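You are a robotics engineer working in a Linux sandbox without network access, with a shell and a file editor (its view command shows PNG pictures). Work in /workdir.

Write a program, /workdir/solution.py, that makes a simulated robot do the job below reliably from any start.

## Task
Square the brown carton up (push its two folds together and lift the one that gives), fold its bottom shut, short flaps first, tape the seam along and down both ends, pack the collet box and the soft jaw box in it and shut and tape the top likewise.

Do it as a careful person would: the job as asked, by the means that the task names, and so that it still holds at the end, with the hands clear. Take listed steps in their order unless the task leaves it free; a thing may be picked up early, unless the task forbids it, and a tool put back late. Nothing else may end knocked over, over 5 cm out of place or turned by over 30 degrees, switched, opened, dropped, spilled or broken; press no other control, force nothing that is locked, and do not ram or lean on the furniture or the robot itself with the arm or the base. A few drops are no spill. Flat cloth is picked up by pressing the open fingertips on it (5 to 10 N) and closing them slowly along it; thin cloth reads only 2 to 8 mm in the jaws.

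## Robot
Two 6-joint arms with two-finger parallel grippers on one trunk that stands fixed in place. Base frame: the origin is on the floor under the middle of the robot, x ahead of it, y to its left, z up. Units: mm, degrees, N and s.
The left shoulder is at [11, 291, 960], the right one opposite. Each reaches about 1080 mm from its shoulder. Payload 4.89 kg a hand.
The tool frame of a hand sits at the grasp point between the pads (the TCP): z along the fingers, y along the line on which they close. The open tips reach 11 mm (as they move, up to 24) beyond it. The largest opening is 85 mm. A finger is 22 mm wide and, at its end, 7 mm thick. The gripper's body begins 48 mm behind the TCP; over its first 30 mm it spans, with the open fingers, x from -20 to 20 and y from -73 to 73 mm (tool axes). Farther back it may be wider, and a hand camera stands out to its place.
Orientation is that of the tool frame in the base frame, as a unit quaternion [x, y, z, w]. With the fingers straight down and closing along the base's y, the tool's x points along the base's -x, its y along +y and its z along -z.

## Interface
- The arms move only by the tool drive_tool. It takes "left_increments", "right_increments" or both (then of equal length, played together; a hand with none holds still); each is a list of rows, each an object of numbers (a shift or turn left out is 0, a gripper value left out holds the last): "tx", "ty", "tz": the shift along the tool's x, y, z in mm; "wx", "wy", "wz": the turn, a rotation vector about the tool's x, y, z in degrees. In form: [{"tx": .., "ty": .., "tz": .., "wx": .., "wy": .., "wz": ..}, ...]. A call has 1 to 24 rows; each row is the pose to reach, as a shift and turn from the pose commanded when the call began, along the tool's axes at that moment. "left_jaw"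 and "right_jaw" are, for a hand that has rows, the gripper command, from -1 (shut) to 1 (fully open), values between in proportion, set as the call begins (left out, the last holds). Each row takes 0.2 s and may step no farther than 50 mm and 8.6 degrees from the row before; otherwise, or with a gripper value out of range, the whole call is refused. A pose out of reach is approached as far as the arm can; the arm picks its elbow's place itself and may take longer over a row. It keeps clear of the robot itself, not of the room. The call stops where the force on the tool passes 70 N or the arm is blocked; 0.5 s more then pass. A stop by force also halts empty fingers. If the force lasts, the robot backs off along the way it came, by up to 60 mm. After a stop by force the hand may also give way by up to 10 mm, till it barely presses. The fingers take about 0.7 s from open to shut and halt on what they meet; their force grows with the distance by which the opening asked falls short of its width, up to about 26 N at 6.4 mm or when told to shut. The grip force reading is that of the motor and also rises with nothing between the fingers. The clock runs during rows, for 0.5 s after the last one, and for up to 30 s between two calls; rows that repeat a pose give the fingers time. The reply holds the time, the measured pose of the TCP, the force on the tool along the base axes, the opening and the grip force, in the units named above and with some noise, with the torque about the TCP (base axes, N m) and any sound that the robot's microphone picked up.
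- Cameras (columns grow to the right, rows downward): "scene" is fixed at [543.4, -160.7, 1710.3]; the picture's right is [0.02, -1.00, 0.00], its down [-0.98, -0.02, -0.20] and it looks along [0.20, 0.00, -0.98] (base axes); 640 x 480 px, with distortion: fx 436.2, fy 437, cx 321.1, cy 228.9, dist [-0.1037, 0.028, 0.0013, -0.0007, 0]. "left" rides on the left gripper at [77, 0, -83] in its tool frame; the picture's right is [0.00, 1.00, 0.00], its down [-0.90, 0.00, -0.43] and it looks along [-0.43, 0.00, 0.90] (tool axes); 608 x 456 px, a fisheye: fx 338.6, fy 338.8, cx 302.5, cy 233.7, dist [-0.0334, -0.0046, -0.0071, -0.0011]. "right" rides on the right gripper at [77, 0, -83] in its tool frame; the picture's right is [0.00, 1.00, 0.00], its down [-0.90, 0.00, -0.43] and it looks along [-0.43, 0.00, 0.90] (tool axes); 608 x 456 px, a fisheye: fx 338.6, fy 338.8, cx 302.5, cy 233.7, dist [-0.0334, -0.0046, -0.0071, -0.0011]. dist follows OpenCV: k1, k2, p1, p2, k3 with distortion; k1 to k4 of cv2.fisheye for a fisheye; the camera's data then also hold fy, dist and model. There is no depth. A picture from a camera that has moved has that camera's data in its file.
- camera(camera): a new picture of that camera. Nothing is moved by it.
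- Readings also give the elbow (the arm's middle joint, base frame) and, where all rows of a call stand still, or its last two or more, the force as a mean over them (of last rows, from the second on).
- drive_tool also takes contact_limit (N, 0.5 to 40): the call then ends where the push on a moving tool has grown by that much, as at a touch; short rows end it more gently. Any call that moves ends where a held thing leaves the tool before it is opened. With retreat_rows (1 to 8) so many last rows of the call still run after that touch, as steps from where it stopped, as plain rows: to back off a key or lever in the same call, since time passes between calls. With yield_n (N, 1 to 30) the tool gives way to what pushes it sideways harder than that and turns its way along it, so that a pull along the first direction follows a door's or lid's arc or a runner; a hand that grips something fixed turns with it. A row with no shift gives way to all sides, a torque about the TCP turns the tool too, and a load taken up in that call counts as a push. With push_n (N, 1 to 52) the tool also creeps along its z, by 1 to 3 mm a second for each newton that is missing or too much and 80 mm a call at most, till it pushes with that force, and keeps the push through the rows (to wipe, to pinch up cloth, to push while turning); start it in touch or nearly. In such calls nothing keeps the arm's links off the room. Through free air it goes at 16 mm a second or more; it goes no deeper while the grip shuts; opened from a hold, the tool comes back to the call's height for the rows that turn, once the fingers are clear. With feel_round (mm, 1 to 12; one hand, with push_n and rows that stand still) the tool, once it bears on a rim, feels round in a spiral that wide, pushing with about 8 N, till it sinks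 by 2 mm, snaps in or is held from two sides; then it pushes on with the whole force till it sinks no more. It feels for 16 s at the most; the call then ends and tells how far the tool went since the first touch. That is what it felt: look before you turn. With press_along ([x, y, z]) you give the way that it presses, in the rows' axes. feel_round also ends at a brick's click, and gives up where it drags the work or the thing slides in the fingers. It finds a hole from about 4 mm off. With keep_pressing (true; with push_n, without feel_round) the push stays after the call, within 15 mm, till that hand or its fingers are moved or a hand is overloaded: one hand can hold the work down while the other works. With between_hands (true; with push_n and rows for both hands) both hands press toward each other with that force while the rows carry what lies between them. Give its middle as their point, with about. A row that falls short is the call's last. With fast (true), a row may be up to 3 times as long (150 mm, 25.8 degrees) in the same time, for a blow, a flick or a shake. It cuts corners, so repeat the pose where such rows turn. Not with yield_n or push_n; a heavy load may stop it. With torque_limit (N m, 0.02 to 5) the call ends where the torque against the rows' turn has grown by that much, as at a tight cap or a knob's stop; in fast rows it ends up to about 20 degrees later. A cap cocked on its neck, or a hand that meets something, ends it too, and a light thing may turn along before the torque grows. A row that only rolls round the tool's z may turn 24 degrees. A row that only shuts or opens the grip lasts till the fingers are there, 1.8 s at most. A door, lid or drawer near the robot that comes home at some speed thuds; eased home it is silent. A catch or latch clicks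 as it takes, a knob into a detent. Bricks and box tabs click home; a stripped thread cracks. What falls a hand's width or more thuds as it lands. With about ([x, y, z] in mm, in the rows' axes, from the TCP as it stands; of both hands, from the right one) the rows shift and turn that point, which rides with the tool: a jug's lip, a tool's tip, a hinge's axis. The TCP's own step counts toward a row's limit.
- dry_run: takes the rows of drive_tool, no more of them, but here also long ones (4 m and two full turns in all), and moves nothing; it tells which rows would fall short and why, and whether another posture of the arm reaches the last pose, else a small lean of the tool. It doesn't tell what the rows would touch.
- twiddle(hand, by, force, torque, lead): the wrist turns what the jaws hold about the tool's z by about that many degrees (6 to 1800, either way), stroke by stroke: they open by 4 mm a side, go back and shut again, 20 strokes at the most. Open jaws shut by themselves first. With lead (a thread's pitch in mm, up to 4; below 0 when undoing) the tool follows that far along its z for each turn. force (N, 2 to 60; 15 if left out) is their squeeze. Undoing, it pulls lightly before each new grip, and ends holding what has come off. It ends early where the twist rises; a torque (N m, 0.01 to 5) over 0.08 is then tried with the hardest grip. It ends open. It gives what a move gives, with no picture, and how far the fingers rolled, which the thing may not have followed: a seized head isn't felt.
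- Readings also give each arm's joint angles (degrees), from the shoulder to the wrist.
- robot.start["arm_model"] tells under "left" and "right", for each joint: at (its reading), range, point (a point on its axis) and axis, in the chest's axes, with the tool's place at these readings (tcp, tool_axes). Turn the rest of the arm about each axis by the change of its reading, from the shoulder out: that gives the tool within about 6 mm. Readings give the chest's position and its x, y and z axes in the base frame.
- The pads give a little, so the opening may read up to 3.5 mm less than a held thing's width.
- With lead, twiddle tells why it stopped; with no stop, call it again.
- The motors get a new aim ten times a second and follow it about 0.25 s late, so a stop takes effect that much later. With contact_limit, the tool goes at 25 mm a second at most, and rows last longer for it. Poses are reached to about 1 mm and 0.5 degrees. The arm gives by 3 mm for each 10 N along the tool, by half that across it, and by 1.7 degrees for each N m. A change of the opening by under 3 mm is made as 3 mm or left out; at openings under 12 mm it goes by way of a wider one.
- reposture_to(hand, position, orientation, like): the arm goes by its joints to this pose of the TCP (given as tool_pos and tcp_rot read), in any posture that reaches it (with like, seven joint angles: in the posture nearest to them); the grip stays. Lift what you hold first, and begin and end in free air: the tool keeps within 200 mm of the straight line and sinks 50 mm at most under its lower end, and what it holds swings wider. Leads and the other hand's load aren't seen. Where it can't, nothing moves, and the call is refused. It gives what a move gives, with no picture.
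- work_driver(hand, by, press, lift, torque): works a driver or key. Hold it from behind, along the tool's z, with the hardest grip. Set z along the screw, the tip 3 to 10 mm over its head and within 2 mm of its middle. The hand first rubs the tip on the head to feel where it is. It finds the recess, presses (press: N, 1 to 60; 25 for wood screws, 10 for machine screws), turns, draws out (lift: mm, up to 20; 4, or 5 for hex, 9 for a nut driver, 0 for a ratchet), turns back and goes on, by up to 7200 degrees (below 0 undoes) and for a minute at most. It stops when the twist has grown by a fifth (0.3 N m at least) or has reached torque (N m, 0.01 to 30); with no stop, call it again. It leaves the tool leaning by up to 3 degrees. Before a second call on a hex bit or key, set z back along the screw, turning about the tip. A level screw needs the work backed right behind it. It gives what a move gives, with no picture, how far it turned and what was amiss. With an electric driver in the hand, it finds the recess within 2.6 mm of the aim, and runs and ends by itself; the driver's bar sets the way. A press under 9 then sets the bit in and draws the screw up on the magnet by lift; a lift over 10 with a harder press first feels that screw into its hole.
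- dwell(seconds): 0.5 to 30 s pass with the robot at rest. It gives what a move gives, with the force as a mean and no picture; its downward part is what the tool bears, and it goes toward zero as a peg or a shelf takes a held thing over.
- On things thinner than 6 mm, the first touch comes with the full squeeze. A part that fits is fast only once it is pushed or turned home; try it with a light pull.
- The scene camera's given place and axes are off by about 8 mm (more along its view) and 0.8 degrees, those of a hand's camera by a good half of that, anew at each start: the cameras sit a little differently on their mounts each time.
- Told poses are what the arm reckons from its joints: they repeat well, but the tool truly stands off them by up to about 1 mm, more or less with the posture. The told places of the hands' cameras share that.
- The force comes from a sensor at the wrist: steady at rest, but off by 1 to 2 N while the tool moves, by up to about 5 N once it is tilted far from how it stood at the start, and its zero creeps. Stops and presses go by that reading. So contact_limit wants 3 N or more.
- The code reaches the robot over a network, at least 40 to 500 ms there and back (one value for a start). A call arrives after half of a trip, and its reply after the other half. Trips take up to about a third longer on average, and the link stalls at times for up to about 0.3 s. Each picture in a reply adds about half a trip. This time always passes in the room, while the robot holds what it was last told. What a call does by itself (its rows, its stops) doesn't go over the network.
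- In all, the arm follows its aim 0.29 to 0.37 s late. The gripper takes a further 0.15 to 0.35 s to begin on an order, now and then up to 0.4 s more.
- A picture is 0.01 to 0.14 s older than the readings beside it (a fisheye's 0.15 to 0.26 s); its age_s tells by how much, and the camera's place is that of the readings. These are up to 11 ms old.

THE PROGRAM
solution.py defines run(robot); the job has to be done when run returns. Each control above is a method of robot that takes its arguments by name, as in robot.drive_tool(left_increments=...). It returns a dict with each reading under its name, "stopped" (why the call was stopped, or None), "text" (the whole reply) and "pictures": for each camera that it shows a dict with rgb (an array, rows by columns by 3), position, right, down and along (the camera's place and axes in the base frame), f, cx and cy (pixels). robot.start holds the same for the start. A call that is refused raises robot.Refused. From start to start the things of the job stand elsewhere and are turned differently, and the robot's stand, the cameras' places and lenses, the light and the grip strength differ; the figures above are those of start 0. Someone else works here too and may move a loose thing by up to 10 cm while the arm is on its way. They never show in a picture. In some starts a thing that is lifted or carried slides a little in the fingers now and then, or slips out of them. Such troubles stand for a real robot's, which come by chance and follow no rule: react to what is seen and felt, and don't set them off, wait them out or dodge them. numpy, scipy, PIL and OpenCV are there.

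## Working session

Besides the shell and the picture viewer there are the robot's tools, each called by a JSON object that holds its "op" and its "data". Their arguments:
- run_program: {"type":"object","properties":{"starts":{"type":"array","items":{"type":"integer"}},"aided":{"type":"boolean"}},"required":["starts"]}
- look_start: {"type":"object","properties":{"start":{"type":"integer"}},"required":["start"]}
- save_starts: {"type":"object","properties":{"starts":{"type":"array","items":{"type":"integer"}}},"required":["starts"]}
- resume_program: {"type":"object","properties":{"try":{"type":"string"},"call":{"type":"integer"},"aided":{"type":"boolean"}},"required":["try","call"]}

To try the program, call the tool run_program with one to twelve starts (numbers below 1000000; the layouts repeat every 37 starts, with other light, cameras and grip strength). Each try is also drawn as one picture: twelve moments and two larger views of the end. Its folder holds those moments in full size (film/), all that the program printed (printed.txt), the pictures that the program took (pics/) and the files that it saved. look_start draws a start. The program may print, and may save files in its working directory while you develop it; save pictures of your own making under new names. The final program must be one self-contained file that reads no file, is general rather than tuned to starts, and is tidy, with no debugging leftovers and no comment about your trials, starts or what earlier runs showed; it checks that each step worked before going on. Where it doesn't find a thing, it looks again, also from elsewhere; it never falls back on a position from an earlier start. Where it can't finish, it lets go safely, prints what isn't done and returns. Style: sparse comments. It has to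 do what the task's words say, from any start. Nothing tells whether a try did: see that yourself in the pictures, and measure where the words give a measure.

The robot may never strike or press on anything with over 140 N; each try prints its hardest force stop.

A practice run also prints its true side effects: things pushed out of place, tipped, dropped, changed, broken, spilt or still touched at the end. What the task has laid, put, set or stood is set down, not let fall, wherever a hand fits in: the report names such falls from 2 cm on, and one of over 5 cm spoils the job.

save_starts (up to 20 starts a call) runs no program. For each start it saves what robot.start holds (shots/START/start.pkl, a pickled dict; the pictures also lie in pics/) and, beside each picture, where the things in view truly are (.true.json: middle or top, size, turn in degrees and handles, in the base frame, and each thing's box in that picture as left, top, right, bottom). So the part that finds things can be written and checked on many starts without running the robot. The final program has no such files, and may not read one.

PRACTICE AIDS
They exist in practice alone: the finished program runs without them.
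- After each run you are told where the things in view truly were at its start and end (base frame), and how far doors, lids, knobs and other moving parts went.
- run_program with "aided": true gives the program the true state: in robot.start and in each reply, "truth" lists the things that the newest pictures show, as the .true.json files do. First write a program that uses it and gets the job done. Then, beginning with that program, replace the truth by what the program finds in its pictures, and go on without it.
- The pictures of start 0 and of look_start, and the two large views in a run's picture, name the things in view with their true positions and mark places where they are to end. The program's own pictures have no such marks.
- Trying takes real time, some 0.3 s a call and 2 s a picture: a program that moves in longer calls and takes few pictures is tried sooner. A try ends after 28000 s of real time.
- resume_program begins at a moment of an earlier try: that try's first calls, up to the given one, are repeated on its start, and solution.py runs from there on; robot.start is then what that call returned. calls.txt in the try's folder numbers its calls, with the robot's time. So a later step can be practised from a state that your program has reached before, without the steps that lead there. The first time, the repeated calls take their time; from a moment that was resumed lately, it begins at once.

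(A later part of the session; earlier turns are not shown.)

```bash
cd /workdir/dev; cat job.py
```

```text
# ---------------------------------------------------------------- the job

class Job:
    def __init__(self, robot):
        self.arms = Arms(robot)
        self.mounts = {camera: np.zeros(6) for camera in ('scene',) + HANDS}
        self.table = self.leaflet = self.spot = None
        self.boxes, self.packed = {}, []
        self.gun = self.gun_home = self.gun_grip = None
        self.xy, self.yaw, self.corner, self.height = None, 0., 2., None
        self.upper, self.lower = np.zeros(4), np.zeros(4)

    # ------------------------------------------------------------ looking

    def view(self, camera):
        return View(camera, self.arms.picture(camera), self.mounts)

    def view_from(self, hand, pose, height=CLEAR - 30):
        self.arms.travel(height, jaws={hand: 85}, **{hand: pose})
        self.arms.wait()
        return self.view(hand)

    def go_home(self, *hands):
        away = [h for h in hands if np.linalg.norm(self.arms.aim[h][0] - HOME[h][0]) > 10]
        if away:
            self.arms.travel(CLEAR, jaws={h: 85 for h in away}, **{h: HOME[h] for h in away})

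    def search(self, finder, what, hands):
        """Looks from above, then with the hands from several places."""
        self.go_home(*hands)
        found = finder(self.view('scene'))
        for hand in hands:
            spots = ((950, -400), (900, -150), (700, -250)) if hand == 'right' else ((600, 250), (550, 0), (750, 50))
            for spot in spots:
                if found is None:
                    self.go_home(*(h for h in HANDS if h != hand))
                    found = finder(self.view_from(hand, above(hand, spot, 200, 330)))
        if found is None:
            raise Trouble(f'the {what} is not in sight')
        return found

    def calibrate(self):
        """Finds the cameras' true mounts from views of the flat carton."""
        self.go_home(*HANDS)
        for _ in range(3):
            guess = self.search(find_flat, 'carton', HANDS)
            middle = guess[:2] + heading(guess[2])[:2] * WIDE
            views = []
            for hand, yaws in (('left', (135, 225, 315)), ('right', (225, 135, 45))):
                views += [self.view_from(hand, above(hand, middle, yaw, 190)) for yaw in yaws]
                self.go_home(hand)
            views.append(self.view('scene'))
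            pose, agree, against = fit(views, flat_carton, guess, [50, 50, 20], 'brown', cameras=tuple(self.mounts))
            LOG(self, 'calibrate', pose, agree, against)
            if agree > 300 and against < .06:
                self.xy, self.yaw = pose[:2], pose[2]
                return views[-1]
            self.mounts.update({camera: np.zeros(6) for camera in self.mounts})
        raise Trouble('the views of the carton disagree')

    def survey(self):
        scene = self.calibrate()
        outlines = find_table(scene)
        self.table, self.leaflet = outlines or self.search(find_table, 'table', HANDS)
        for name in BOXES:
            self.boxes[name] = find_box(scene, name) or self.search(lambda v: find_box(v, name), name, HANDS)
        self.gun = find_gun(scene)
        if self.gun is None:
            self.gun = self.search(find_gun, 'tape gun', ('right',))
        self.go_home(*HANDS)
        self.spot = self.work_spot()
        LOG(self, 'survey', self.spot, self.gun)

    def from_leaflet(self, point):
        return 1e3 if self.leaflet is None else -inside(self.leaflet, point)

    def work_spot(self):
        a, v = level(WORK_YAW)[:2, :2].T
        gun = np.array([compose(lying_gun(*self.gun), (np.array([x, y, 0.]), np.eye(3)))[0][:2]
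                        for x, y in ((-150, 8), (-80, 8), (0, -50), (38, -64), (76, -50), (141, 40))])

        def cost(p):
            beside = (gun - p)[np.abs((gun - p) @ v) < 140] @ a
            lacks = (150 - inside(self.table, p), 240 - self.from_leaflet(p), 300 - beside.min(initial=1e3))
            return np.linalg.norm(p - BEST_SPOT) + np.maximum(lacks, 0) @ [12, 6, 6]
        return min((BEST_SPOT + a * i + v * j for i in range(-160, 61, 10) for j in range(-200, 101, 5)), key=cost)

    # ------------------------------------------------------------ the boxes

    def see_box(self, name):
        for attempt in range(3):
            found = find_box(self.view_from('left', above('left', self.boxes[name][0], 225 - 45 * attempt, 170)), name)
            if found:
                self.boxes[name] = found
                return
            self.boxes[name] = self.search(lambda v: find_box(v, name), name, HANDS)
        raise Trouble(f'the {name} is not seen from near')

    def take_box(self, name):
        """Lifts a box by its middle, a little off the table. Returns the hand's pose where it took it."""
        arms = self.arms
        for _ in range(4):
            self.see_box(name)
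            (x, y, yaw), size = self.boxes[name]
            grips = [upright(np.array([x, y, TABLE + size[2] - 3]) - heading(way) * 8, way) for way in (yaw, yaw + 180)]
            grip = max(grips, key=lambda g: min(slack('left', g), 25) + min(self.from_leaflet(g[0] + g[1][:, 0] * 100), 50))
            arms.travel(TABLE + 110, jaws={'left': size[1] + 16}, left=backed(grip, 40))
            if arms.move(left=grip, step=10, contact_limit=6):
                arms.grip(5, left=0)
                arms.move(left=backed(grip, 60), step=15)
                if abs(arms.width('left') - size[1] + 1.5) < 5:
                    return grip
                arms.move(left=grip, step=6, contact_limit=5)
                arms.grip(left=85)
            arms.reach(left=backed(grip, 90))
        raise Trouble(f'the {name} could not be taken')

    def set_down(self, hand, pose, opening):
        """Lowers what the hand holds till it bears, lets go and backs off."""
        arms = self.arms
        arms.move(step=4, contact_limit=4, **{hand: shifted(pose, -UP * 8)})
        arms.grip(4, **{hand: opening})

    def in_the_way(self, point):
        a, v = level(WORK_YAW)[:2, :2].T
        d = point - self.spot
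        start, goal = self.xy + heading(self.yaw)[:2] * WIDE, self.spot + a * WIDE
        swept = min(np.linalg.norm(point - start - (goal - start) * s) for s in np.linspace(0, 1, 8))
        return np.linalg.norm(d) < 290 or (-385 < d @ a < 0 and abs(d @ v) < 145) or swept < 270

    def park_boxes(self):
        """Sets aside the boxes that lie where the carton or the hands will be."""
        a, v = level(WORK_YAW)[:2, :2].T
        for _ in range(5):
            name = next((n for n in BOXES if self.in_the_way(self.boxes[n][0][:2])), None)
            if name is None:
                return
            others = [pose[:2] for n, (pose, _) in self.boxes.items() if n != name]
            spots = [self.spot + a * i + v * j for i in range(-520, -150, 15) for j in range(-150, 330, 15)]
            spots = [p for p in spots if inside(self.table, p) > 75 and self.from_leaflet(p) > 110
                     and not any(self.in_the_way(p + d) for d in (a * 15, -v * 15, v * 15))
                     and all(np.linalg.norm(p - q) > 135 for q in others)
                     and slack('left', upright([*p, TABLE + 40], 180)) > 8]
            if not spots:
                raise Trouble('there is no room to set the boxes aside')
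            grip = self.take_box(name)
            (*xy, yaw), size = self.boxes[name]
            spot = min(spots, key=lambda p: np.linalg.norm(p - xy))
            way = WORK_YAW - 90
            down = upright([*(spot - heading(way)[:2] * 8), grip[0][2]], way)
            if self.arms.travel(grip[0][2] + 60, left=backed(down, 12)):
                self.set_down('left', down, size[1] + 16)
            self.arms.reach(left=backed(self.arms.aim['left'], 70))
            self.boxes[name] = np.array([*spot, way]), size
            self.see_box(name)
            LOG(self, 'parked', name, self.boxes[name][0], spot)
        raise Trouble('the boxes stay in the way')

    # ------------------------------------------------------------ the flat carton

    def see_flat(self):
        for attempt in range(3):
            middle = self.xy + heading(self.yaw)[:2] * WIDE
            found = find_flat(self.view_from('right', above('right', middle, 225 - 45 * attempt, 230)))
            if found is not None:
                self.xy, self.yaw = found[:2], found[2]
                return
            found = self.search(find_flat, 'carton', HANDS)
            self.xy, self.yaw = found[:2], found[2]
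        raise Trouble('the flat carton is not seen from near')

    def slide_flat(self):
        """Drags the flat carton to the work spot under the right fingertips."""
        arms = self.arms
        self.go_home('left')
        for _ in range(5):
            self.see_flat()
            spin = wrap(WORK_YAW - self.yaw)
            LOG(self, 'flat', self.xy, self.yaw)
            if np.linalg.norm(self.xy - self.spot) < 15 and abs(spin) < 5:
                return
            spin = np.clip(spin, -90, 90)
            start, goal = self.xy + heading(self.yaw)[:2] * WIDE, self.spot + heading(WORK_YAW)[:2] * WIDE
            way = min((self.yaw + 90 * k for k in (1, 3)), key=lambda w: abs(wrap(w + spin / 2 - 190)))
            arms.travel(TABLE + 110, jaws={'right': 85}, right=upright([*start, TABLE + 40], way))
            arms.move(right=upright([*start, TABLE + 12], way), step=4, contact_limit=4)
            z = arms.aim['right'][0][2] - 3
            arms.move(right=[upright([*(start + (goal - start) * s), z], way + spin * t)
                             for s, t in ((0, 0), (.7, .2), (1, .6), (1, 1))], step=15, twist=4)
            SAY(self, 'dragged')
            arms.reach(right=backed(arms.aim['right'], 60))
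        raise Trouble('the flat carton does not come to the work spot')

    def make_room(self):
        self.park_boxes()
        self.slide_flat()

    # ------------------------------------------------------------ the opened carton

    def centre(self):
        return np.array([*self.xy, TABLE + self.height])

    def carton_model(self, p):
        if self.height == ON_SIDE:
            middle = p[:2] - heading(p[2])[:2] * WIDE * cosd(p[3])
            return lying_carton(*middle, *p[2:4], upper=p[4:], lower=self.lower)
        return carton_blocks(np.array([p[0], p[1], TABLE + self.height]), level(p[2]), p[3], p[4:], self.lower)

    def end_views(self, hands):
        top = TABLE + (2 * ON_SIDE if self.height == ON_SIDE else self.height + ON_FLAPS)
        a = heading(self.yaw)
        poses = {h: (np.array([*self.xy, top + 45]) + SIDES[h] * a * 175, leaning(SIDES[h] * a, 12)) for h in hands}
        self.arms.travel(top + 45, jaws={h: 85 for h in hands}, **poses)
        self.arms.wait()
        return [self.view(h) for h in hands]

    def see_carton(self, hands=HANDS):
        for attempt in range(3):
            views = self.end_views(hands)
            guess, spread = np.array([*self.xy, self.yaw, self.corner, *self.upper]), [40, 40, 15, 8, 12, 12, 12, 12]
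            enough = 30 * len(views)
            p, agree, against = fit(views, self.carton_model, guess, spread, 'brown')
            if agree < enough or against > .15:
                tries = [fit(views, self.carton_model, guess + [i, j, 0, 0, 0, 0, 0, 0], spread, 'brown', spacing=20.)
                         for i in range(-80, 81, 40) for j in range(-80, 81, 40)]
                p = max(tries, key=lambda t: t[1] * (1 - t[2]))[0]
                p, agree, against = fit(views, self.carton_model, [*p[:3], *guess[3:]], spread, 'brown')
            LOG(self, 'carton', p, agree, against)
            if agree >= enough and against <= .25:
                moved = np.linalg.norm(p[:2] - self.xy)
                self.xy, self.yaw, self.corner, self.upper = p[:2], p[2], p[3], p[4:]
                if moved < 60:
                    return views
        raise Trouble('the carton is not where it was left')

    def square(self):
        arms = self.arms
        foot, a = np.array([*self.xy, TABLE]), heading(self.yaw)

        def left(s, h, lean=0.):
            return placed(foot + a * s + UP * (h + 22 * sind(lean)), leaning(-a, lean), [-11, 0, TIP])

        def right(s, h):
            return placed(foot + a * s + UP * h, leaning(a, 0), [-11, 0, TIP])

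        def on_arc(angle, squeeze=0.):
            radius = np.interp(angle, (45, 73), (140, 126))
            return right(99 + radius * cosd(angle) - squeeze, radius * sind(angle) - 8 * max(cosd(angle), 0))

        arms.travel(TABLE + 150, jaws={'left': 0, 'right': 0}, left=left(-111, 18), right=right(251, 18))
        if not arms.move(left=left(-111, 3), right=right(251, 2), step=4, contact_limit=5):
            raise Trouble('a fingertip met something beside the carton')
        arms.move(left=[left(-104, 3)] + [left(-86, 3)] * 2, right=[right(243, 2)] + [right(225, 2)] * 2, step=5)
        SAY(self, 'squeezed')
        lift = ((6, 14, 0), (9, 12, 0), (13, 8, 0), (20, 4, 0), (30, 2, 0), (40, 0, 10), (50, 0, 25), (60, 0, 40),
                (70, 0, 50), (80, 0, 50), (90, 0, 50), (105, 0, 50), (120, 0, 50))
        for part in (lift[:2], lift[2:5], lift[5:9], lift[9:]):
            arms.move(left=[left(-LONG + squeeze, 3, lean) for _, squeeze, lean in part],
                      right=[on_arc(angle, squeeze) for angle, squeeze, _ in part], step=7)
            SAY(self, part[-1][0])
        arms.move(right=on_arc(125), step=6)
        SAY(self, 125)
        arms.move(left=[left(-130, 3, 50), left(-220, 30, 50)], right=[on_arc(128)] * 2, step=12)
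        SAY(self, 'leftoff')
        arms.move(right=shifted(on_arc(135), -a * 12 - UP * 22), step=3, contact_limit=6)
        SAY(self, 'over')
        arms.wait(2.)
        SAY(self, 'held')
        arms.move(right=[on_arc(angle) for angle in (125, 110, 95)] + [right(150, 130), right(160, 190)], step=12)
        SAY(self, 'released')
        self.height, self.corner = ON_SIDE, 87.
        self.see_carton()

    def handle(self, yaw, turning):
        """Takes the carton between the hands, turns its near side up if asked, and sets it on the work spot."""
        arms = self.arms
        swung = -55. if turning else -15.
        start, first = self.centre(), self.yaw
        arms.travel(start[2] + 110, jaws={h: 60 for h in HANDS}, **pinch(start, first, swung, 45))
        arms.tare(*HANDS)
        arms.move(step=8, **paths([pinch(start, first, swung, gap) for gap in (8, 3, -2, -2)]))
        SAY(self, 'pinched')
        height = self.height
        if turning:
            height = ON_SIDE if height != ON_SIDE else ON_BOTTOM if self.lower.any() else ON_FLAPS
        goal = np.array([*self.spot, TABLE + height])
        top = TABLE + (155 if turning else height + 12)
        steps = [pinch(np.array([*(self.xy + (self.spot - self.xy) * s), top]), first + (yaw - first) * s,
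                       swung + 90 * s * turning, -2) for s in np.linspace(0, 1, 16 if turning else 6)]
        swung += 90 * turning
        held = arms.move(step=14, twist=6, **paths(steps + [pinch(goal + UP * 8, yaw, swung, -2)]))
        SAY(self, 'carried')
        arms.move(step=4, **pinch(goal - UP, yaw, swung, -2))
        SAY(self, 'down')
        arms.reach(step=8, **paths([pinch(goal, yaw, swung, gap) for gap in (6, 45)]))
        if turning and height == ON_SIDE:
            self.upper, self.lower = self.lower, self.upper
        self.xy, self.yaw, self.height = self.spot, yaw, height
        self.see_carton()

    def stand_up(self):
        self.handle(TURN_YAW, False)
        self.handle(TURN_YAW, True)
        self.handle(WORK_YAW, False)

    def turn_over(self):
        self.handle(TURN_YAW, False)
        self.handle(TURN_YAW, True)
        self.handle(TURN_YAW, True)
        self.handle(WORK_YAW, False)

    # ------------------------------------------------------------ the flaps

    def at_short_flaps(self, fold, gap=0.):
        a, lean = heading(self.yaw), np.interp(fold, (110, 165), (25, 10))
        return {h: on_flap(self.centre() + s * a * (LONG + BOARD / 2) + UP * (HIGH - 3.5), s * a, fold,
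                           leaning(s * a, lean), gap=gap) for h, s in SIDES.items()}

    def at_long_flaps(self, fold, gap=0., radius=52., face=1):
        a, v = heading(self.yaw), heading(self.yaw + 90)
        return {h: on_flap(self.centre() - s * v * (WIDE + BOARD / 2) + UP * (HIGH + .5), -s * v, fold,
                           leaning(s * a, 30), radius, gap, face) for h, s in SIDES.items()}

    def fold_short_flaps(self, most):
        """Folds them past level, so that they stay down."""
        arms = self.arms
        arms.travel(self.centre()[2] + ON_FLAPS + 45, jaws={h: 0 for h in HANDS}, **self.at_short_flaps(0, 25))
        arms.move(step=9, **paths([self.at_short_flaps(fold) for fold in range(0, most + 1, 10)]))
        SAY(self, 'short')
        arms.move(step=15, **paths([self.at_short_flaps(fold) for fold in range(most - 20, 59, -20)]
                                   + [self.at_short_flaps(60, 40)]))
        SAY(self, 'short off')

    def fold_long_flaps(self):
        arms = self.arms
        arms.travel(self.centre()[2] + ON_FLAPS + 45, jaws={h: 0 for h in HANDS}, **self.at_long_flaps(0, 20))
        done = arms.move(step=6, contact_limit=22, **paths([self.at_long_flaps(fold) for fold in range(0, 91, 10)]))
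        SAY(self, f'long {done}')
        arms.move(step=15, **paths([self.at_long_flaps(fold) for fold in (70, 50, 30)] + [self.at_long_flaps(30, 30)]))
        SAY(self, 'long off')
        return done

    def fold_bottom(self):
        self.fold_short_flaps(160)
        self.upper = np.array([0, 86, 0, 86.])
        self.see_carton()
        self.fold_long_flaps()
        self.upper = np.array([44, 87, 44, 87.])
        self.see_carton()
```

```bash
cd /workdir; cat runs/027_start21/printed.txt | cut -c1-260; cd dev; for f in e17 e18 e19 e20 e21 ex; do echo "## $f"; cat $f.py; done
```

```text
== 0 survey call 0
calibrate t50 [ 737.2 -144.9  -18.1] 836 0.0 
survey t50 [672.3 -57.7] [1114.9 -393.6   53. ] 
== 1 make_room call 24
  STOP t 74.1 stopped in row 12 (left hand): the held thing left the tool; the commanded pose is now the
parked t80 collet box [625.9 131.8 141.8] [622.8 246.4] 
parked t106 collet box [623.7 247.4  44.9] [622.8 246.4] 
parked t133 soft jaw box [741.  321.5  44.4] [739.5 320.6] 
flat t142 [ 737.  -145.4] -18.16 
  dragged t151 L [-0.3  0.1 -0.1] R [0.5 1.6 5.7] lw=2 c=[672, -70, 742] y=-38 t=0
flat t155 [673.4 -70. ] -38.42 
  dragged t161 L [0.2 0.2 0.1] R [0.9 1.  5.3] lw=2 c=[670, -62, 742] y=-42 t=0
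flat t165 [670.1 -61.8] -42.06 
== 2 square call 82
  squeezed t177 L [-38.8  -0.1  10.4] R [36.2 -0.4  0.8] lw=4 c=[670, -63, 742] y=-42 t=0
  9 t178 L [-33.4  -0.2   8.3] R [33.4  0.2  2.2] lw=9 c=[670, -63, 742] y=-42 t=0
  30 t181 L [-10.6  -0.4   2.2] R [11.5 -0.7  2.5] lw=29 c=[670, -62, 742] y=-42 t=0
  70 t185 L [-3.5 -0.1 -0.4] R [2.9 0.2 0.4] lw=78 c=[669, -61, 750] y=-42 t=5
  120 t189 L [-11.1   0.2   0.7] R [ 9.9 -1.1  2. ] lw=126 c=[669, -60, 752] y=-41 t=6
  125 t190 L [-10.8   0.2  -0.1] R [10.7 -0.2  3.7] lw=135 c=[669, -60, 759] y=-42 t=10
  leftoff t193 L [-1.1  0.1  1.6] R [ 0.8 -0.2  1.4] lw=116 c=[644, -37, 742] y=-42 t=0
  over t197 L [-1.2 -0.2  1.3] R [ 0.6 -0.   0.1] lw=95 c=[596, 4, 742] y=-42 t=0
  held t200 L [-1.3 -0.   1.4] R [ 0.5 -0.1  0. ] lw=95 c=[596, 4, 742] y=-42 t=0
  released t205 L [-1.2 -0.   1.5] R [ 0.1  0.1 -0.1] lw=79 c=[596, 5, 742] y=-42 t=0
carton t209 [606.1  -4.5 -42.6  79.4   0.2   2.7   0.3  -0.2] 119 0.0 | true [605.5  -4.5] lw=79 c=None y=None t=None
carton t217 [604.8  -4.3 -42.6  79.3  -2.8   1.   -2.   -0.1] 136 0.05 | true [605.5  -4.5] lw=79 c=None y=None t=None
== 3 stand_up call 103
  pinched t225 L [-13.6  -2.9   1.9] R [12.5  2.5  0.1] lw=83 c=None y=None t=None
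  carried t228 L [-11.6   5.9  -1.2] R [10.  -5.4  0.3] lw=87 c=None y=None t=None
  down t229 L [-11.9   5.7   2.3] R [10.5 -5.1  2.8] lw=87 c=None y=None t=None
  STOP t 230.3 stopped in row 4 (right hand): the held thing left the tool; the commanded pose is now the
carton t236 [675.4 -67.5 -71.9  79.4  -1.6   0.6  -0.9   0.4] 115 0.02 | true [676.  -67.5] lw=79 c=None y=None t=None
  pinched t245 L [-13.1  -0.4  -0.1] R [13.1  0.   0. ] lw=89 c=None y=None t=None
  carried t254 L [-14.7   0.6  -1.1] R [15.9  2.6 -0.8] lw=89 c=None y=None t=None
  down t256 L [-16.3  -0.1   4. ] R [13.3  3.7  5.2] lw=90 c=None y=None t=None
  STOP t 256.9 stopped in row 4 (right hand): the held thing left the tool; the commanded pose is now the
carton t263 [674.2 -58.1 -72.   87.7  -1.1  -1.2   0.5   0.5] 97 0.0 | true [673.5 -57.5] lw=90 c=[605, -79, 861] y=-72 t=90
  pinched t271 L [-13.8  -0.8  -0.6] R [13.3  0.5 -0.4] lw=90 c=[606, -81, 862] y=-72 t=90
  carried t274 L [-11.4  -6.7  -0.7] R [13.4  6.6 -0.2] lw=90 c=[621, -109, 870] y=-45 t=90
  down t275 L [-9.8 -5.8  0.6] R [11.3  6.7  0.8] lw=90 c=[622, -110, 861] y=-45 t=90
carton t281 [672.3 -59.6 -45.   89.9   0.1  -3.2  -0.7   0.5] 93 0.02 | true [672.5 -58. ] lw=90 c=[621, -109, 861] y=-45 t=90
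== 4 fold_bottom call 136
  short t292 L [ 3.6 -0.4  0.7] R [-3.3  1.7  3.4] lbf=154 lw=87 rbf=165 c=[615, -105, 862] y=-44 t=90
  short off t295 L [ 0.4 -0.5 -0.5] R [ 1.2  1.9 -1.6] lbf=80 lw=87 rbf=86 c=[616, -105, 861] y=-45 t=90
carton t297 [670.7 -56.8 -44.7  86.   -2.6  87.1  -0.1  87.3] 134 0.04 | true [669.  -56.5] lbf=80 lw=87 rbf=86 c=[616, -105, 861] y=-45 t=90
  long False t304 L [-1.   3.9  0.7] R [ 2.9 -3.1  0.4] bbf=24 fbf=14 lbf=81 lw=89 rbf=86 c=[623, -101, 861] y=-45 t=90
  STOP t 305.7 stopped in row 4 (right hand): the force on the tool passed its limit at 94 N (the reading
TROUBLE a move was stopped
## e17
def run(robot):
    b=Arms(robot)
    C=np.array([670.5,14,914.]); a=heading(-76); v=np.cross(UP,a)
    b.picture('scene'); G=true_grip(b); print(G[0],np.degrees(np.arcsin(G[1][0,2])))
    def gun(s,h,al): return compose(gun_at(C+a*s+UP*h,-a,al),G)
    def rol(): 
        p=compose(b.pose('right'),inverse(G)); q=p[0]+p[1]@ROLLER-C; return np.array([q@a,q@v,q[2]])
    def go(L,tag,**k):
        if not b.move(right=[gun(*p) for p in L],step=8,twist=5,**k): raise Trouble
        sayg(b,tag,a); print('   ',rol())
    far=lambda h: placed(C+v*60-a*70+UP*h,leaning(turn(UP,30)@v,42),[11,0,TIP])
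    b.move(left=shifted(b.aim['left'],UP*60),step=15); sayg(b,'off',a)
    b.move(left=swing('left',b.aim['left'],far(40)),jaws={'left':0}); b.tare('left')
    b.move(left=far(-10),step=6,contact_limit=4); b.move(left=shifted(b.aim['left'],-UP*4),step=6); sayg(b,'far',a); print(b.point('left',[11,0,TIP]))
    try:
        go([(0,6,60),(-50,6,45)],'top')
        go([(-100,6,35)],'top')
        go([(-101+9*cosd(k),-1+9*sind(k),35-(k-90)*.15) for k in (120,150,180)],'corner')
        go([(-110,-30,20),(-110,-55,20)],'down')
        b.picture('scene')
        for al in (30,38,46,54):
            go([(-110,-55,al)],al)
        go([(-116,-55,62)],62)
        go([(-150,-55,50)],'away')
    except Trouble: pass
    b.picture('scene'); b.picture('left')
## e18
def run(robot):
    b=Arms(robot)
    C=np.array([671,15,914.]); a=heading(-76); v=np.cross(UP,a)
    b.picture('scene'); G=true_grip(b); print(G[0],np.degrees(np.arcsin(G[1][0,2])))
    def gun(s,h,al): return compose(gun_at(C+a*s+UP*h,-a,al),G)
    def rol(): 
        p=compose(b.pose('right'),inverse(G)); q=p[0]+p[1]@ROLLER-C; return np.array([q@a,q@v,q[2]])
    def go(L,tag,**k):
        if not b.move(right=[gun(*p) for p in L],step=8,twist=5,**k): raise Trouble
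        print(tag,b.read['clock'],np.array([a,v,UP])@b.force('right'),rol(),truth(b)['carton']['centre'],truth(b)['carton']['tilt'])
    b.move(left=[shifted(b.aim['left'],UP*150),(np.array([700,480,1100.]),b.aim['left'][1])],step=30)
    try:
        go([(-50,8,55),(-95,8,50)],'top')
        go([(-101+11*cosd(k),-1+11*sind(k),50-(k-90)*.25) for k in (120,150,180)],'corner')
        go([(-111,-30,25)],'down')
        go([(-109,-55,25)],'down')
        b.picture('scene'); b.picture('right')
        for al in (33,41,49,57,65):
            go([(-109,-55,al)],al)
        go([(-150,-55,55)],'away')
    except Trouble: pass
    b.picture('scene'); b.picture('right')
## e19
def run(robot):
    b=Arms(robot)
    C=np.array([676,-8,914.]); a=heading(-76); v=np.cross(UP,a)
    b.picture('scene'); G=true_grip(b)
    P=compose(gun_lying((1004,-235,769),55),G)
    b.travel(1200,right=shifted(P,UP*30)); b.move(right=shifted(P,-UP*5),step=5,contact_limit=4); b.grip(right=60)
    b.move(right=(P[0]-P[1][:,2]*70,P[1]),step=20)
    b.move(left=(np.array([600,330,1100.]),b.aim['left'][1]))
    L={h:looking(C+s*a*240-UP*20,C+s*a*100-UP*45,-s*v) for h,s in (('left',-1),('right',1))}
    print([slack(h,L[h]) for h in L],L)
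    L={h:placed(C+s*a*190+UP*10,leaning(s*a,25),[0,0,0]) for h,s in (('left',-1),('right',1))}
    b.travel(1050,jaws={'left':85,'right':85},**L); b.wait(); b.picture('left'); b.picture('right')
## e20
def run(robot):
    b=Arms(robot)
    x=np.array([1.,0,0]); y=np.array([0,1.,0])
    P=np.array([600,-120,1050.])
    Lp=looking(P+y*260+UP*70,P+UP*50,-x)
    print(slack('left',Lp))
    for k,(xx,w) in enumerate(((x*-1,50),(y*-1,50),(y*-1,58),(y*-1,0))):
        if k==0: b.travel(1080,left=Lp,right=(P,axes(-UP,xx)),jaws={'right':w,'left':85})
        else: b.move(right=swing('right',b.aim['right'],(P,axes(-UP,xx)))+[(P,axes(-UP,xx))]*3,jaws={'right':w})
        b.wait(); b.picture('left'); print(b.pose('right'),b.width('right'))
## e21
def upright(p,yaw): return np.asarray(p,float),leaning(heading(yaw),0)
HOME={'left':upright([430,480,1050],180),'right':upright([430,-520,1050],180)}
def over(hand,at,yaw,height=180):
    sh=SHOULDER*[1,-1 if hand=='left' else 1,0]
    for back in range(0,400,20):
        p=np.array([at[0],at[1],0.]); p=p+unit(sh-p)*back+heading(yaw)*45+UP*(740+height)
        if slack(hand,upright(p,yaw))>8: return upright(p,yaw)
def run(robot):
    b=Arms(robot)
    b.travel(1050,jaws={'left':85,'right':85},**HOME)
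    keep(b,'scene',b.picture('scene')); T=truth(b)
    F=np.array(T['carton']['centre'])+heading(T['carton']['yaw'])*70
    for h in HANDS:
        for yaw in ((135,225,315) if h=='left' else (225,135,45)):
            P=over(h,F,yaw)
            if P is None: print('no',h,yaw); continue
            b.travel(960,**{h:P}); b.wait(); keep(b,'cal_'+h,b.picture(h))
        if h=='left':
            for k in ('collet box','soft jaw box'):
                b.travel(960,left=over(h,T[k]['centre'],225,130)); b.wait(); keep(b,'box',b.picture(h))
        else:
            g=T['red tape gun']
            for yaw in (45,135,225):
                P=over(h,g['centre'],yaw,150)
                b.travel(960,right=P); b.wait(); keep(b,'gun',b.picture(h))
        b.travel(1050,**{h:HOME[h]})
## ex
def pinch(hand,C,a,e,gap=0,g=50):
    s=1 if hand=='right' else -1
    R=axes(-s*a*cosd(g)-e*sind(g),s*a*sind(g)-e*cosd(g))
    return placed(C+s*a*(100+gap),R,[-11,0,19])
def both(C,yaw,e,gap):
    a=heading(yaw); v=np.cross(UP,a)
    return {h:pinch(h,C,a,UP*cosd(e)+v*sind(e),gap) for h in HANDS}
def paths(L): return {h:[p[h] for p in L] for h in HANDS}
def on_flap(hinge,out,phi,R,r=52.,gap=0.):
    along=UP*cosd(phi)-out*sind(phi); n=out*cosd(phi)+UP*sind(phi)
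    reach=11*abs(R[:,0]@n)+7*abs(R[:,1]@n)
    return placed(hinge+along*r+n*(1.75+reach+gap),R,[0,0,TIP])
ROLLER=np.array([141.,53.,0.])
def grip_in_gun(beta,x=-50):
    ex,ey,n=np.eye(3)
    return np.array([x,18.,2.]),axes(n*cosd(beta)+ex*sind(beta),ex)
def gun_lying(c,yaw):
    ex=heading(yaw); return np.array(c,float),np.column_stack([ex,np.cross(ex,UP),-UP])
def compose(A,B): return A[0]+A[1]@B[0],A[1]@B[1]
def gun_at(roller,t,alpha):
    ex=-(t*cosd(alpha)+UP*sind(alpha)); n=np.cross(t,UP)
    return placed(roller,np.column_stack([ex,np.cross(n,ex),n]),ROLLER)
def sayg(b,tag,a):
    M=np.array([a,np.cross(UP,a),UP]); T=truth(b); g=T.get('red tape gun',{})
    print(tag,'t',b.read['clock'],'FL',M@b.force('left'),'FR',M@b.force('right'),'w',b.width('right'),angles(b)[-60:],[k for k in T if 'tape' in k and 'gun' not in k])
def inverse(A): return -A[1].T@A[0],A[1].T
def true_grip(b):
    g=truth(b)['red tape gun']; P=b.pose('right'); c=np.array(g['centre']); h=np.array(g['handles'][0])
    ey=P[1][:,1]; d=c-h; ex=unit(d-ey*(d@ey))
    Gw=(c,np.column_stack([ex,ey,np.cross(ex,ey)]))
    return compose(inverse(Gw),P)
def fetch_true(b,beta=25,x=-43):
    for k in range(3):
        b.picture('scene'); g=truth(b)['red tape gun']
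        G=grip_in_gun(beta,x); P=compose(gun_lying(g['centre'],g['yaw']),G)
        b.travel(1000,jaws={'right':60},right=(P[0]-P[1][:,2]*70,P[1]))
        b.move(right=P,step=20); b.grip(6,right=0)
        b.move(right=shifted(P,UP*30),step=15); b.picture('scene'); print('lift',truth(b)['red tape gun'],b.width('right'),b.read['right_gripper_force'],b.read['right_wrist_torque'])
        b.move(right=shifted(P,UP*200),step=30); b.picture('scene'); print('lift',truth(b)['red tape gun']['tilt'],b.width('right'))
        if b.width('right')>15: return
def looking(eye,at,right):
    d=unit(np.asarray(at,float)-eye); r=unit(right-d*(right@d)); dn=np.cross(d,r)
    M=np.column_stack([[0,1,0],[-.903,0,-.43],[-.43,0,.903]]); M[:,1]=unit(M[:,1]); M[:,2]=unit(M[:,2])
    return placed(eye,np.column_stack([r,dn,d])@M.T,[77,0,-83])
```

```bash
cd /workdir; ls runs/027_start21 runs/027_start21/film; cat runs/024_start17/printed.txt | cut -c1-240 | tail -40; cat runs/017_start17/printed.txt | cut -c1-240 | tail -40
```

```text
runs/027_start21:
calls.txt
film
film.png
pics
printed.txt
s0.pkl
s1.pkl
s2.pkl
s3.pkl
s4.pkl
solution.py

runs/027_start21/film:
00_0s.png
01_15s.png
02_35s.png
03_50s.png
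04_71s.png
05_95s.png
06_125s.png
07_151s.png
08_185s.png
09_221s.png
10_268s.png
11_306s.png
  MSG t 249.4 right hand out of reach, approached as far as the arm can row 5 (row 5: joint 3 at its end (1 is at the shoulder); short by 12.0 mm and 4.0 degrees)
  MSG t 270.7 stopped in row 19 (right hand) the force on the tool changed by as much as was asked; the commanded pose now lies on the row's line, as far along as the tool got
[np.float64(29.23773971157081), np.float64(30.970714139634914)] {'left': (array([645.1, 115.9, 908.3]), array([[-0.1,  1. ,  0.2],
       [ 0.6,  0.2, -0.8],
       [-0.8,  0. , -0.6]])), 'right': (array([ 706.9, -131.9,  908.3]), array([[ 0.1, -1. , -0.2],
       [-0.6, -0.2,  0.8],
       [-0.8,  0. , -0.6]]))}
140 t 84.4 FL [ 0.7 -0.2  3.3] FR [-2.5 -0.8  4.2] lbf=140 lw=90 rbf=140 c=[590, -2, 861] y=-80 t=90
rel t 86.4 FL [-0.4  0.2  0. ] FR [-0.9 -0.6  0.9] lbf=73 lw=90 rbf=74 c=[589, -2, 861] y=-80 t=90
3s t 90.0 FL [-0.1  0.2 -0.2] FR [-1.  -0.6  0.8] lbf=73 lw=90 rbf=74 c=[589, -2, 861] y=-80 t=90
150 t 92.9 FL [1.5 0.3 2.4] FR [-2.2 -1.7  3.3] lbf=151 lw=90 rbf=150 c=[590, -2, 861] y=-80 t=90
rel t 95.0 FL [-0.6  0.5 -0.7] FR [-1.5 -0.3  1.2] lbf=79 lw=89 rbf=79 c=[589, -2, 861] y=-80 t=90
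3s t 98.6 FL [ 0.1  0.5 -0.2] FR [-1.6 -0.4  0.9] lbf=79 lw=89 rbf=79 c=[589, -2, 861] y=-80 t=90
160 t 102.0 FL [2.2 1.2 1.8] FR [-3.  -0.5  2.7] lbf=160 lw=89 rbf=160 c=[589, -2, 861] y=-80 t=90
rel t 104.2 FL [-0.2  0.3 -0.8] FR [-1.1 -0.6  0.8] lbf=86 lw=89 rbf=86 c=[589, -2, 861] y=-80 t=90
3s t 107.8 FL [-0.3  0.5 -0.7] FR [-1.3 -0.5  0.9] lbf=86 lw=89 rbf=86 c=[589, -2, 861] y=-80 t=90
l0 t 113.2 FL [ 0.   0.6 -0.6] FR [-1.1 -1.5  1.7] lbf=86 lw=89 rbf=86 c=[589, -2, 861] y=-80 t=90
30 t 116.0 FL [-1.2  7.6 -0.1] FR [ 0.5 -8.9  1. ] bbf=32 fbf=23 lbf=86 lw=88 rbf=87 c=[595, -3, 862] y=-77 t=90
60 t 117.9 FL [-0.4  5.3  2.9] FR [-1.8 -8.1  4.7] bbf=62 btf=2 fbf=49 lbf=87 lw=89 rbf=88 c=[600, -3, 861] y=-76 t=90
90 t 119.9 FL [-0.9  2.5  4.5] FR [-1.6 -4.2  7.1] bbf=89 btf=2 fbf=89 lbf=90 lw=89 rbf=90 c=[601, -3, 861] y=-76 t=90
rel t 122.5 FL [0.  0.  0.1] FR [-1.  -0.8  0.5] bbf=45 btf=2 fbf=44 lbf=87 lw=89 rbf=87 c=[600, -3, 861] y=-76 t=90
```

```bash
cd /workdir; for r in 012 013 014 015; do echo "## $r"; cat runs/${r}_*/printed.txt | cut -c1-200 | tail -22; done; sed -n '/^def run/,$p' runs/014_start17/solution.py
```

```text
## 012
14 [-98.4   1.9] [-41.4   7.7] [240.9   7.4] [40.2  0.5] 4.1 [718.0, -132.0, 742.0] 0
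6 [-98.3   1.9] [-41.    7.4] [240.8  11.6] [40.4  1.3] 5.9 [719.0, -132.0, 742.0] 0
9 [-98.4   1.9] [-34.6   7.8] [239.5  19.1] [35.4  2.4] 9.0 [719.0, -132.0, 742.0] 0
13 [-99.1   1.9] [-24.4   3.2] [237.9  27.7] [25.2  2.5] 12.6 [718.0, -132.0, 742.0] 0
20 [-100.    2.] [-15.1   1.8] [233.4  42.6] [17.6  2.5] 18.8 [718.0, -131.0, 742.0] 0
30 [-101.2    1.9] [-11.2   0.6] [223.5  64.9] [12.1  2.8] 28.7 [717.0, -131.0, 742.0] 0
45 [-101.8    1.4] [-6.1  0. ] [199.7  92.2] [6.4 1.1] 45.7 [718.0, -131.0, 742.0] 0
60 [-100.9    1.8] [-3.5 -0.5] [169.4 113.3] [ 4.  -0.1] 62.5 [719.0, -132.0, 742.0] 0
75 [-103.3    4.3] [-21.8   3.1] [142.5 128.8] [21.8  0.8] 77.0 [725.0, -138.0, 743.0] 1
90 [-122.4    3.1] [-41.1  12.3] [114.6 135.8] [42.3  1.5] 97.0 [739.0, -154.0, 745.0] 2
rel [-99.6   2.8] [-0.5 -0.1] [200. 130.] [ 1.2 -0.4] 43.9 [720.0, -133.0, 742.0] 0
wait [-99.7   2.8] [-0.6  0. ] [200.  130.1] [ 1.2 -0.5] 43.9 [720.0, -133.0, 742.0] 0
## 013
42.50986304230756 37.493017737730575
sq t 11.1 FL [-39.2   1.    8.4] FR [36.8  1.1  0.6] bbf=0 btf=0 bw=176 fbf=0 ftf=0 lbf=0 ltf=0 lw=4 c=[718, 9, 742] y=-45 t=0
6 t 12.2 FL [-39.    1.3   8.3] FR [39.   0.8  1.1] bbf=0 btf=0 bw=175 fbf=0 ftf=0 lbf=0 ltf=0 lw=5 c=[718, 9, 742] y=-45 t=0
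9 t 13.1 FL [-33.4  -0.5   6.3] FR [32.8  0.4  2.3] bbf=0 btf=0 bw=171 fbf=0 ftf=0 lbf=0 ltf=0 lw=9 c=[718, 9, 742] y=-45 t=0
13 t 14.3 FL [-22.3   0.    3.5] FR [23.6 -0.8  2.6] bbf=0 btf=0 bw=168 fbf=0 ftf=0 lbf=0 ltf=0 lw=12 c=[718, 9, 742] y=-45 t=0
20 t 15.6 FL [-13.5   0.4   1.8] FR [15.9  0.5  2.1] bbf=0 btf=0 bw=161 fbf=0 ftf=0 lbf=0 ltf=0 lw=19 c=[718, 10, 742] y=-45 t=0
30 t 17.2 FL [-10.    0.4   0.4] FR [12.   0.4  3.1] bbf=0 btf=0 bw=151 fbf=0 ftf=0 lbf=0 ltf=0 lw=29 c=[717, 10, 742] y=-45 t=0
40 t 18.7 FL [-5.8  0.6 -2.1] FR [7.  0.6 1.8] bbf=0 btf=0 bw=140 fbf=0 ftf=0 lbf=0 ltf=0 lw=40 c=[716, 11, 743] y=-45 t=1
50 t 20.3 FL [-4.9  1.  -1.6] FR [5.5 0.7 2.8] bbf=0 btf=0 bw=127 fbf=0 ftf=0 lbf=0 ltf=0 lw=53 c=[716, 11, 746] y=-45 t=2
60 t 21.9 FL [-3.2  1.1 -1.4] FR [2.8 0.4 0.9] bbf=0 btf=0 bw=114 fbf=0 ftf=0 lbf=0 ltf=0 lw=66 c=[717, 11, 749] y=-45 t=4
70 t 23.2 FL [-2.4  1.3 -0.2] FR [2.8 0.2 0.6] bbf=0 btf=0 bw=102 fbf=0 ftf=0 lbf=0 ltf=0 lw=78 c=[717, 11, 750] y=-45 t=5
90 t 25.2 FL [-1.7  1.  -0.1] FR [1.8 0.3 0.3] bbf=0 btf=0 bw=84 fbf=0 ftf=0 lbf=0 ltf=0 lw=96 c=[717, 11, 753] y=-45 t=4
105 t 27.0 FL [-1.5  0.6  0. ] FR [1.6 0.6 1. ] bbf=0 btf=0 bw=70 fbf=0 ftf=0 lbf=0 ltf=0 lw=110 c=[714, 14, 753] y=-45 t=5
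120 t 28.7 FL [-1.5  1.2 -0.4] FR [ 3.  -0.4  1.8] bbf=0 btf=0 bw=56 fbf=0 ftf=0 lbf=0 ltf=0 lw=124 c=[710, 18, 752] y=-45 t=6
rel t 32.5 FL [ 0.2  1.1 -0.3] FR [0.  0.6 0. ] bbf=0 btf=0 bw=117 fbf=0 ftf=0 lbf=0 ltf=0 lw=63 c=[710, 17, 750] y=-45 t=5
  MSG t 37.7 stopped in row 3 (right hand) the force on the tool changed by as much as was asked; the commanded pose now lies on the row's line, as far along as the tool got
touch t 37.7 FL [ 0.1  1.1 -0.3] FR [0.5 0.2 0.2] bbf=0 btf=0 bw=120 fbf=0 ftf=0 lbf=0 ltf=0 lw=60 rbf=-0 rtf=-0 c=[711, 17, 749] y=-45 t=4
[ 64.2 -64.1 130.9]
## 014
start t 28.7 FL [-1.5  1.2 -0.4] FR [ 3.  -0.4  1.8] bbf=0 btf=0 bw=56 fbf=0 ftf=0 lbf=0 ltf=0 lw=124 c=[710, 18, 752] y=-45 t=6
36.84211221292492 110.54793673005327
down t 30.1 FL [-8.1  1.6 -4.5] FR [12.3 -0.4 12.6] bbf=0 btf=0 bw=45 fbf=0 ftf=0 lbf=0 ltf=0 lw=135 c=[716, 12, 756] y=-45 t=8
leftoff t 31.5 FL [ 0.   0.7 -1.4] FR [0.9 0.8 2.4] bbf=0 btf=0 bw=49 fbf=0 ftf=0 lbf=0 ltf=0 lw=131 c=[709, 20, 749] y=-45 t=4
leftoff2 t 34.0 FL [ 0.3  0.6 -0.3] FR [1.1 0.1 1.8] bbf=0 btf=0 bw=47 fbf=0 ftf=0 lbf=-0 ltf=-0 lw=133 c=[707, 21, 742] y=-45 t=0
(8, 75) t 35.2 FL [ 0.2  0.8 -0.3] FR [ 5.9 -0.8 15. ] bbf=0 btf=0 bw=45 fbf=0 ftf=0 lbf=-0 ltf=-0 lw=135 c=[706, 23, 742] y=-45 t=0
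(0, 65) t 36.4 FL [0.  0.6 0.1] FR [1.3 0.4 1.9] bbf=0 btf=0 bw=57 fbf=0 ftf=0 lbf=-0 ltf=-0 lw=123 c=[671, 57, 742] y=-45 t=0
rel t 40.1 FL [ 0.4  0.6 -0.2] FR [-0.6  0.1  0.2] bbf=0 btf=0 bw=92 fbf=0 ftf=0 lbf=-0 ltf=-0 lw=88 c=[662, 66, 742] y=-45 t=0
5s t 45.7 FL [0.2 0.5 0.1] FR [-0.9  0.2  0.4] bbf=0 btf=0 bw=92 fbf=0 ftf=0 lbf=-0 ltf=-0 lw=88 c=[662, 66, 742] y=-45 t=0
## 015
turn t 64.1 FL [-13.3  -1.4  -1.3] FR [16.1  0.3 -2.4] bbf=0 btf=0 bw=89 fbf=0 ftf=0 lbf=-0 ltf=-0 lw=91 rbf=-0 rtf=-0 rw=91 c=[591, -3, 889] y=-80 t=90
low t 65.5 FL [-12.9  -1.    3.4] FR [18.3 -0.5 -0.9] bbf=0 btf=0 bw=89 fbf=0 ftf=-0 lbf=-0 ltf=-0 lw=91 rbf=-0 rtf=-0 rw=91 c=[591, -3, 861] y=-80 t=90
low t 66.4 FL [-12.5   0.1   6.1] FR [15.8 -0.9  4.8] bbf=0 btf=0 bw=89 fbf=0 ftf=1 lbf=-0 ltf=-0 lw=91 rbf=-0 rtf=-0 rw=91 c=[590, -3, 861] y=-80 t=90
  STOP t 67.6 stopped in row 4 (right hand): the held thing left the tool; the commanded pose is now the measured one
  MSG t 67.6 stopped in row 4 (right hand) the held thing left the tool; the commanded pose is now the measured one
off t 67.6 FL [ 2.7 -1.1 -0.8] FR [ 0.9 -0.7 -2. ] bbf=0 btf=-0 bw=89 fbf=0 ftf=1 lbf=-0 ltf=-0 lw=91 rbf=-0 rtf=-0 rw=91 c=[589, -3, 861] y=-80 t=90
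carton [589.0, -3.0, 861.0] None None
collet box [460.0, 163.0, 758.0] None None
inside None None None
soft jaw box [651.0, 279.0, 760.0] None None
right wall [677.0, -91.0, 861.0] [608.0, -102.0, 861.0] 90.7
left wall [643.0, 110.0, 861.0] [712.0, 121.0, 861.0] 90.7
left bottom flap [643.0, 110.0, 944.0] [643.0, 110.0, 908.0] -0.0
right bottom flap [677.0, -91.0, 944.0] [677.0, -91.0, 908.0] -0.0
right top flap [677.0, -91.0, 779.0] [677.0, -91.0, 815.0] -0.0
left top flap [643.0, 110.0, 779.0] [643.0, 110.0, 815.0] -0.0
back wall [731.0, 23.0, 861.0] [745.0, -76.0, 861.0] 89.3
back bottom flap [731.0, 23.0, 948.0] [731.0, 23.0, 912.0] 0.0
back top flap [731.0, 23.0, 775.0] [731.0, 23.0, 811.0] -0.4
front bottom flap [589.0, -3.0, 948.0] [589.0, -3.0, 912.0] 0.0
front top flap [590.0, -3.0, 775.0] [589.0, -3.0, 811.0] 1.2
red tape gun [1004.0, -235.0, 769.0] None None
def run(robot):
    b=Arms(robot)
    F=np.array([718.,11,740]); u=heading(-45); v=np.cross(UP,u)
    def R(s,h,lean=0): return placed(F+u*s+UP*h,leaning(u,lean),[-11,0,TIP])
    say(b,'start'); p=b.point('right',[-11,0,TIP])-F; print(p@u,p[2])
    b.move(right=R(24,95),step=8); say(b,'down')
    b.move(left=shifted(b.aim['left'],-u*30),step=10); say(b,'leftoff')
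    b.move(right=R(15,85),left=shifted(b.aim['left'],-u*120+UP*30),step=15); say(b,'leftoff2')
    for s,h in ((8,75),(0,65)):
        b.move(right=R(s,h),step=8); say(b,(s,h))
    b.move(right=[R(30,110),R(110,140),R(180,160)],step=15); say(b,'rel'); b.wait(5); say(b,'5s')
    b.picture('scene')
```

```bash
cd /workdir
for r in 021 022 023; do echo "## $r"; cat runs/${r}_*/printed.txt | cut -c1-210 | tail -22; done; sed -n '/^def run/,$p' runs/021_start17/solution.py
```

```text
## 021
    [-55.2   1.6  12.5]
  MSG t 218.1 right hand out of reach, approached as far as the arm can row 1 (row 1: the arm would meet the other arm; short by 8.0 mm and 1.0 degrees)
corner t 218.1 FL [-0.3 -0.4  1.5] FR [2.7 1.3 1.6] w 22.0 bbf=90 fbf=90 lbf=90 lw=90 rbf=90 c=[600, -3, 861] y=-76 t=90 []
    [-55.5   2.   12.5]
  MSG t 219.0 right hand out of reach, approached as far as the arm can row 1 (row 1: the arm would meet the other arm; short by 8.0 mm and 2.0 degrees)
down t 219.0 FL [-0.3 -0.7  1.7] FR [2.5 1.1 1.8] w 22.0 bbf=90 fbf=90 lbf=90 lw=90 rbf=90 c=[600, -3, 861] y=-76 t=90 []
    [-55.5   2.   12.5]
  MSG t 220.1 right hand out of reach, approached as far as the arm can row 1 (row 1: the arm would meet the other arm; short by 8.0 mm and 1.0 degrees)
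35 t 220.1 FL [-0.3 -0.3  1.7] FR [2.6 1.7 1.5] w 22.0 bbf=90 fbf=90 lbf=90 lw=90 rbf=90 c=[600, -3, 861] y=-76 t=90 []
    [-55.5   2.   12.5]
  MSG t 221.1 right hand out of reach, approached as far as the arm can row 1 (row 1: the arm would meet the other arm; short by 8.0 mm and 1.0 degrees)
45 t 221.1 FL [-0.3 -0.5  1.8] FR [2.7 1.6 1.7] w 22.0 bbf=90 fbf=90 lbf=90 lw=90 rbf=90 c=[600, -3, 861] y=-76 t=90 []
    [-55.5   2.   12.5]
  MSG t 222.0 right hand out of reach, approached as far as the arm can row 1 (row 1: the arm would meet the other arm; short by 8.0 mm and 1.0 degrees)
55 t 222.0 FL [-0.3 -0.1  1.8] FR [2.8 1.6 1.5] w 22.0 bbf=90 fbf=90 lbf=90 lw=90 rbf=90 c=[600, -3, 861] y=-76 t=90 []
    [-55.5   2.   12.5]
  MSG t 223.0 right hand out of reach, approached as far as the arm can row 1 (row 1: the arm would meet the other arm; short by 8.0 mm and 0.0 degrees)
65 t 223.0 FL [-0.4 -0.4  1.6] FR [2.7 1.3 1.7] w 22.0 bbf=90 fbf=90 lbf=90 lw=90 rbf=90 c=[600, -3, 861] y=-76 t=90 []
    [-55.5   2.   12.5]
  MSG t 223.9 right hand out of reach, approached as far as the arm can row 1 (row 1: the arm would meet the other arm; short by 8.0 mm and 0.0 degrees)
away t 223.9 FL [-0.2 -0.4  1.7] FR [2.6 1.3 1.5] w 22.0 bbf=90 fbf=90 lbf=90 lw=90 rbf=90 c=[600, -3, 861] y=-76 t=90 []
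    [-55.5   2.   12.5]
## 022
[-45.5  17.8   1. ] 24.025929751680902
off t 202.7 FL [-0.2  0.9 -0.7] FR [-0.   1.   8.1] w 22.0 bbf=90 fbf=90 lbf=90 lw=90 rbf=90 c=[600, -3, 861] y=-76 t=90 []
  MSG t 209.9 stopped in row 9 (left hand) the force on the tool changed by as much as was asked; the commanded pose now lies on the row's line, as far along as the tool got
far t 210.9 FL [-2.5 -1.5  9.6] FR [-1.5  1.3  1.2] w 22.0 bbf=90 fbf=90 lbf=90 lw=90 rbf=90 c=[601, -2, 861] y=-76 t=90 []
[712.2  96.3 913.2]
  MSG t 215.9 right hand out of reach, approached as far as the arm can row 21 (row 21: the arm would meet the other arm; short by 6.0 mm and 1.0 degrees)
  MSG t 215.9 heard rip, rip, rip, rip
## 023
[-44.3  17.4   1.2] 23.779554026122753
  STOP t 220.9 stopped in row 18 (left hand): the arm was blocked; the commanded pose is now the measured one
  MSG t 220.9 stopped in row 18 (left hand) the arm was blocked; the commanded pose is now the measured one
  MSG t 223.9 heard rip, rip
top 223.9 [-0.2  1.4  4.8] [-93.    0.3   9.8] [601.0, -2.0, 861.0] 90
corner 227.2 [-1.5  0.8 -1.3] [-111.1    0.7   -2.7] [602.0, -8.0, 861.0] 90
  MSG t 229.0 heard rip
down 229.0 [-1.9  0.4 -1.4] [-110.1    0.3  -31.8] [603.0, -13.0, 861.0] 90
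down 230.5 [-2.   0.7 -1. ] [-108.     0.4  -56.3] [603.0, -13.0, 861.0] 90
33 232.4 [-2.5  0.8 -2.6] [-108.     1.   -56.3] [603.0, -13.0, 861.0] 90
41 233.9 [-2.3  0.8 -1.8] [-107.1    0.2  -56.3] [604.0, -15.0, 861.0] 90
49 235.4 [-1.8  0.7 -2.3] [-106.9    1.   -56.2] [604.0, -15.0, 861.0] 90
  MSG t 237.2 heard snap
57 237.2 [-2.1  1.2 -1.8] [-106.9    0.5  -55.7] [605.0, -19.0, 861.0] 90
65 238.8 [-2.2  0.3 -2. ] [-107.2   -0.5  -55.7] [606.0, -26.0, 861.0] 90
away 241.5 [-1.2  1.2 -2.1] [-149.5    1.3  -56.4] [606.0, -26.0, 861.0] 90
def run(robot):
    b=Arms(robot)
    C=np.array([670.5,14,914.]); a=heading(-76); v=np.cross(UP,a)
    b.picture('scene'); G=true_grip(b); print(G[0],np.degrees(np.arcsin(G[1][0,2])))
    def gun(s,h,al): return compose(gun_at(C+a*s+UP*h,-a,al),G)
    def rol(): 
        p=compose(b.pose('right'),inverse(G)); q=p[0]+p[1]@ROLLER-C; return np.array([q@a,q@v,q[2]])
    def go(L,tag,**k): b.move(right=[gun(*p) for p in L],step=8,twist=5,**k); sayg(b,tag,a); print('   ',rol())
    b.move(left=shifted(b.aim['left'],-UP*3),step=3)
    b.tare('right')
    go([(111,-14,140),(111,-4,135)],'wall')
    go([(101+9*cosd(k),-1+9*sind(k),135-k*.4) for k in (30,60,90)],'corner')
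    go([(70,7,85),(40,7,80)],'top')
    b.picture('scene')
    far=lambda h: placed(C+v*52+UP*h,leaning(v,25),[11,0,TIP])
    b.move(left=shifted(b.aim['left'],UP*60),step=15); sayg(b,'off',a)
    print(slack('left',far(0)))
    b.move(left=swing('left',b.aim['left'],shifted(far(50),-a*50)),jaws={'left':0}); b.tare('left')
    b.move(left=shifted(far(-10),-a*50),step=6,contact_limit=8); sayg(b,'far',a); print(b.point('left',[11,0,TIP]))
    b.picture('scene')
    go([(0,7,75),(-50,7,65)],'top')
    go([(-100,7,55)],'top')
    b.picture('scene')
    go([(-101+9*cosd(k),-1+9*sind(k),55-(k-90)*.28) for k in (120,150,180)],'corner')
    go([(-110,-30,25),(-110,-55,25)],'down')
    b.picture('scene')
    for al in (35,45,55):
        go([(-110,-55,al)],al)
    go([(-116,-55,65)],65)
    go([(-150,-55,65)],'away')
    b.picture('scene'); b.picture('left')
```

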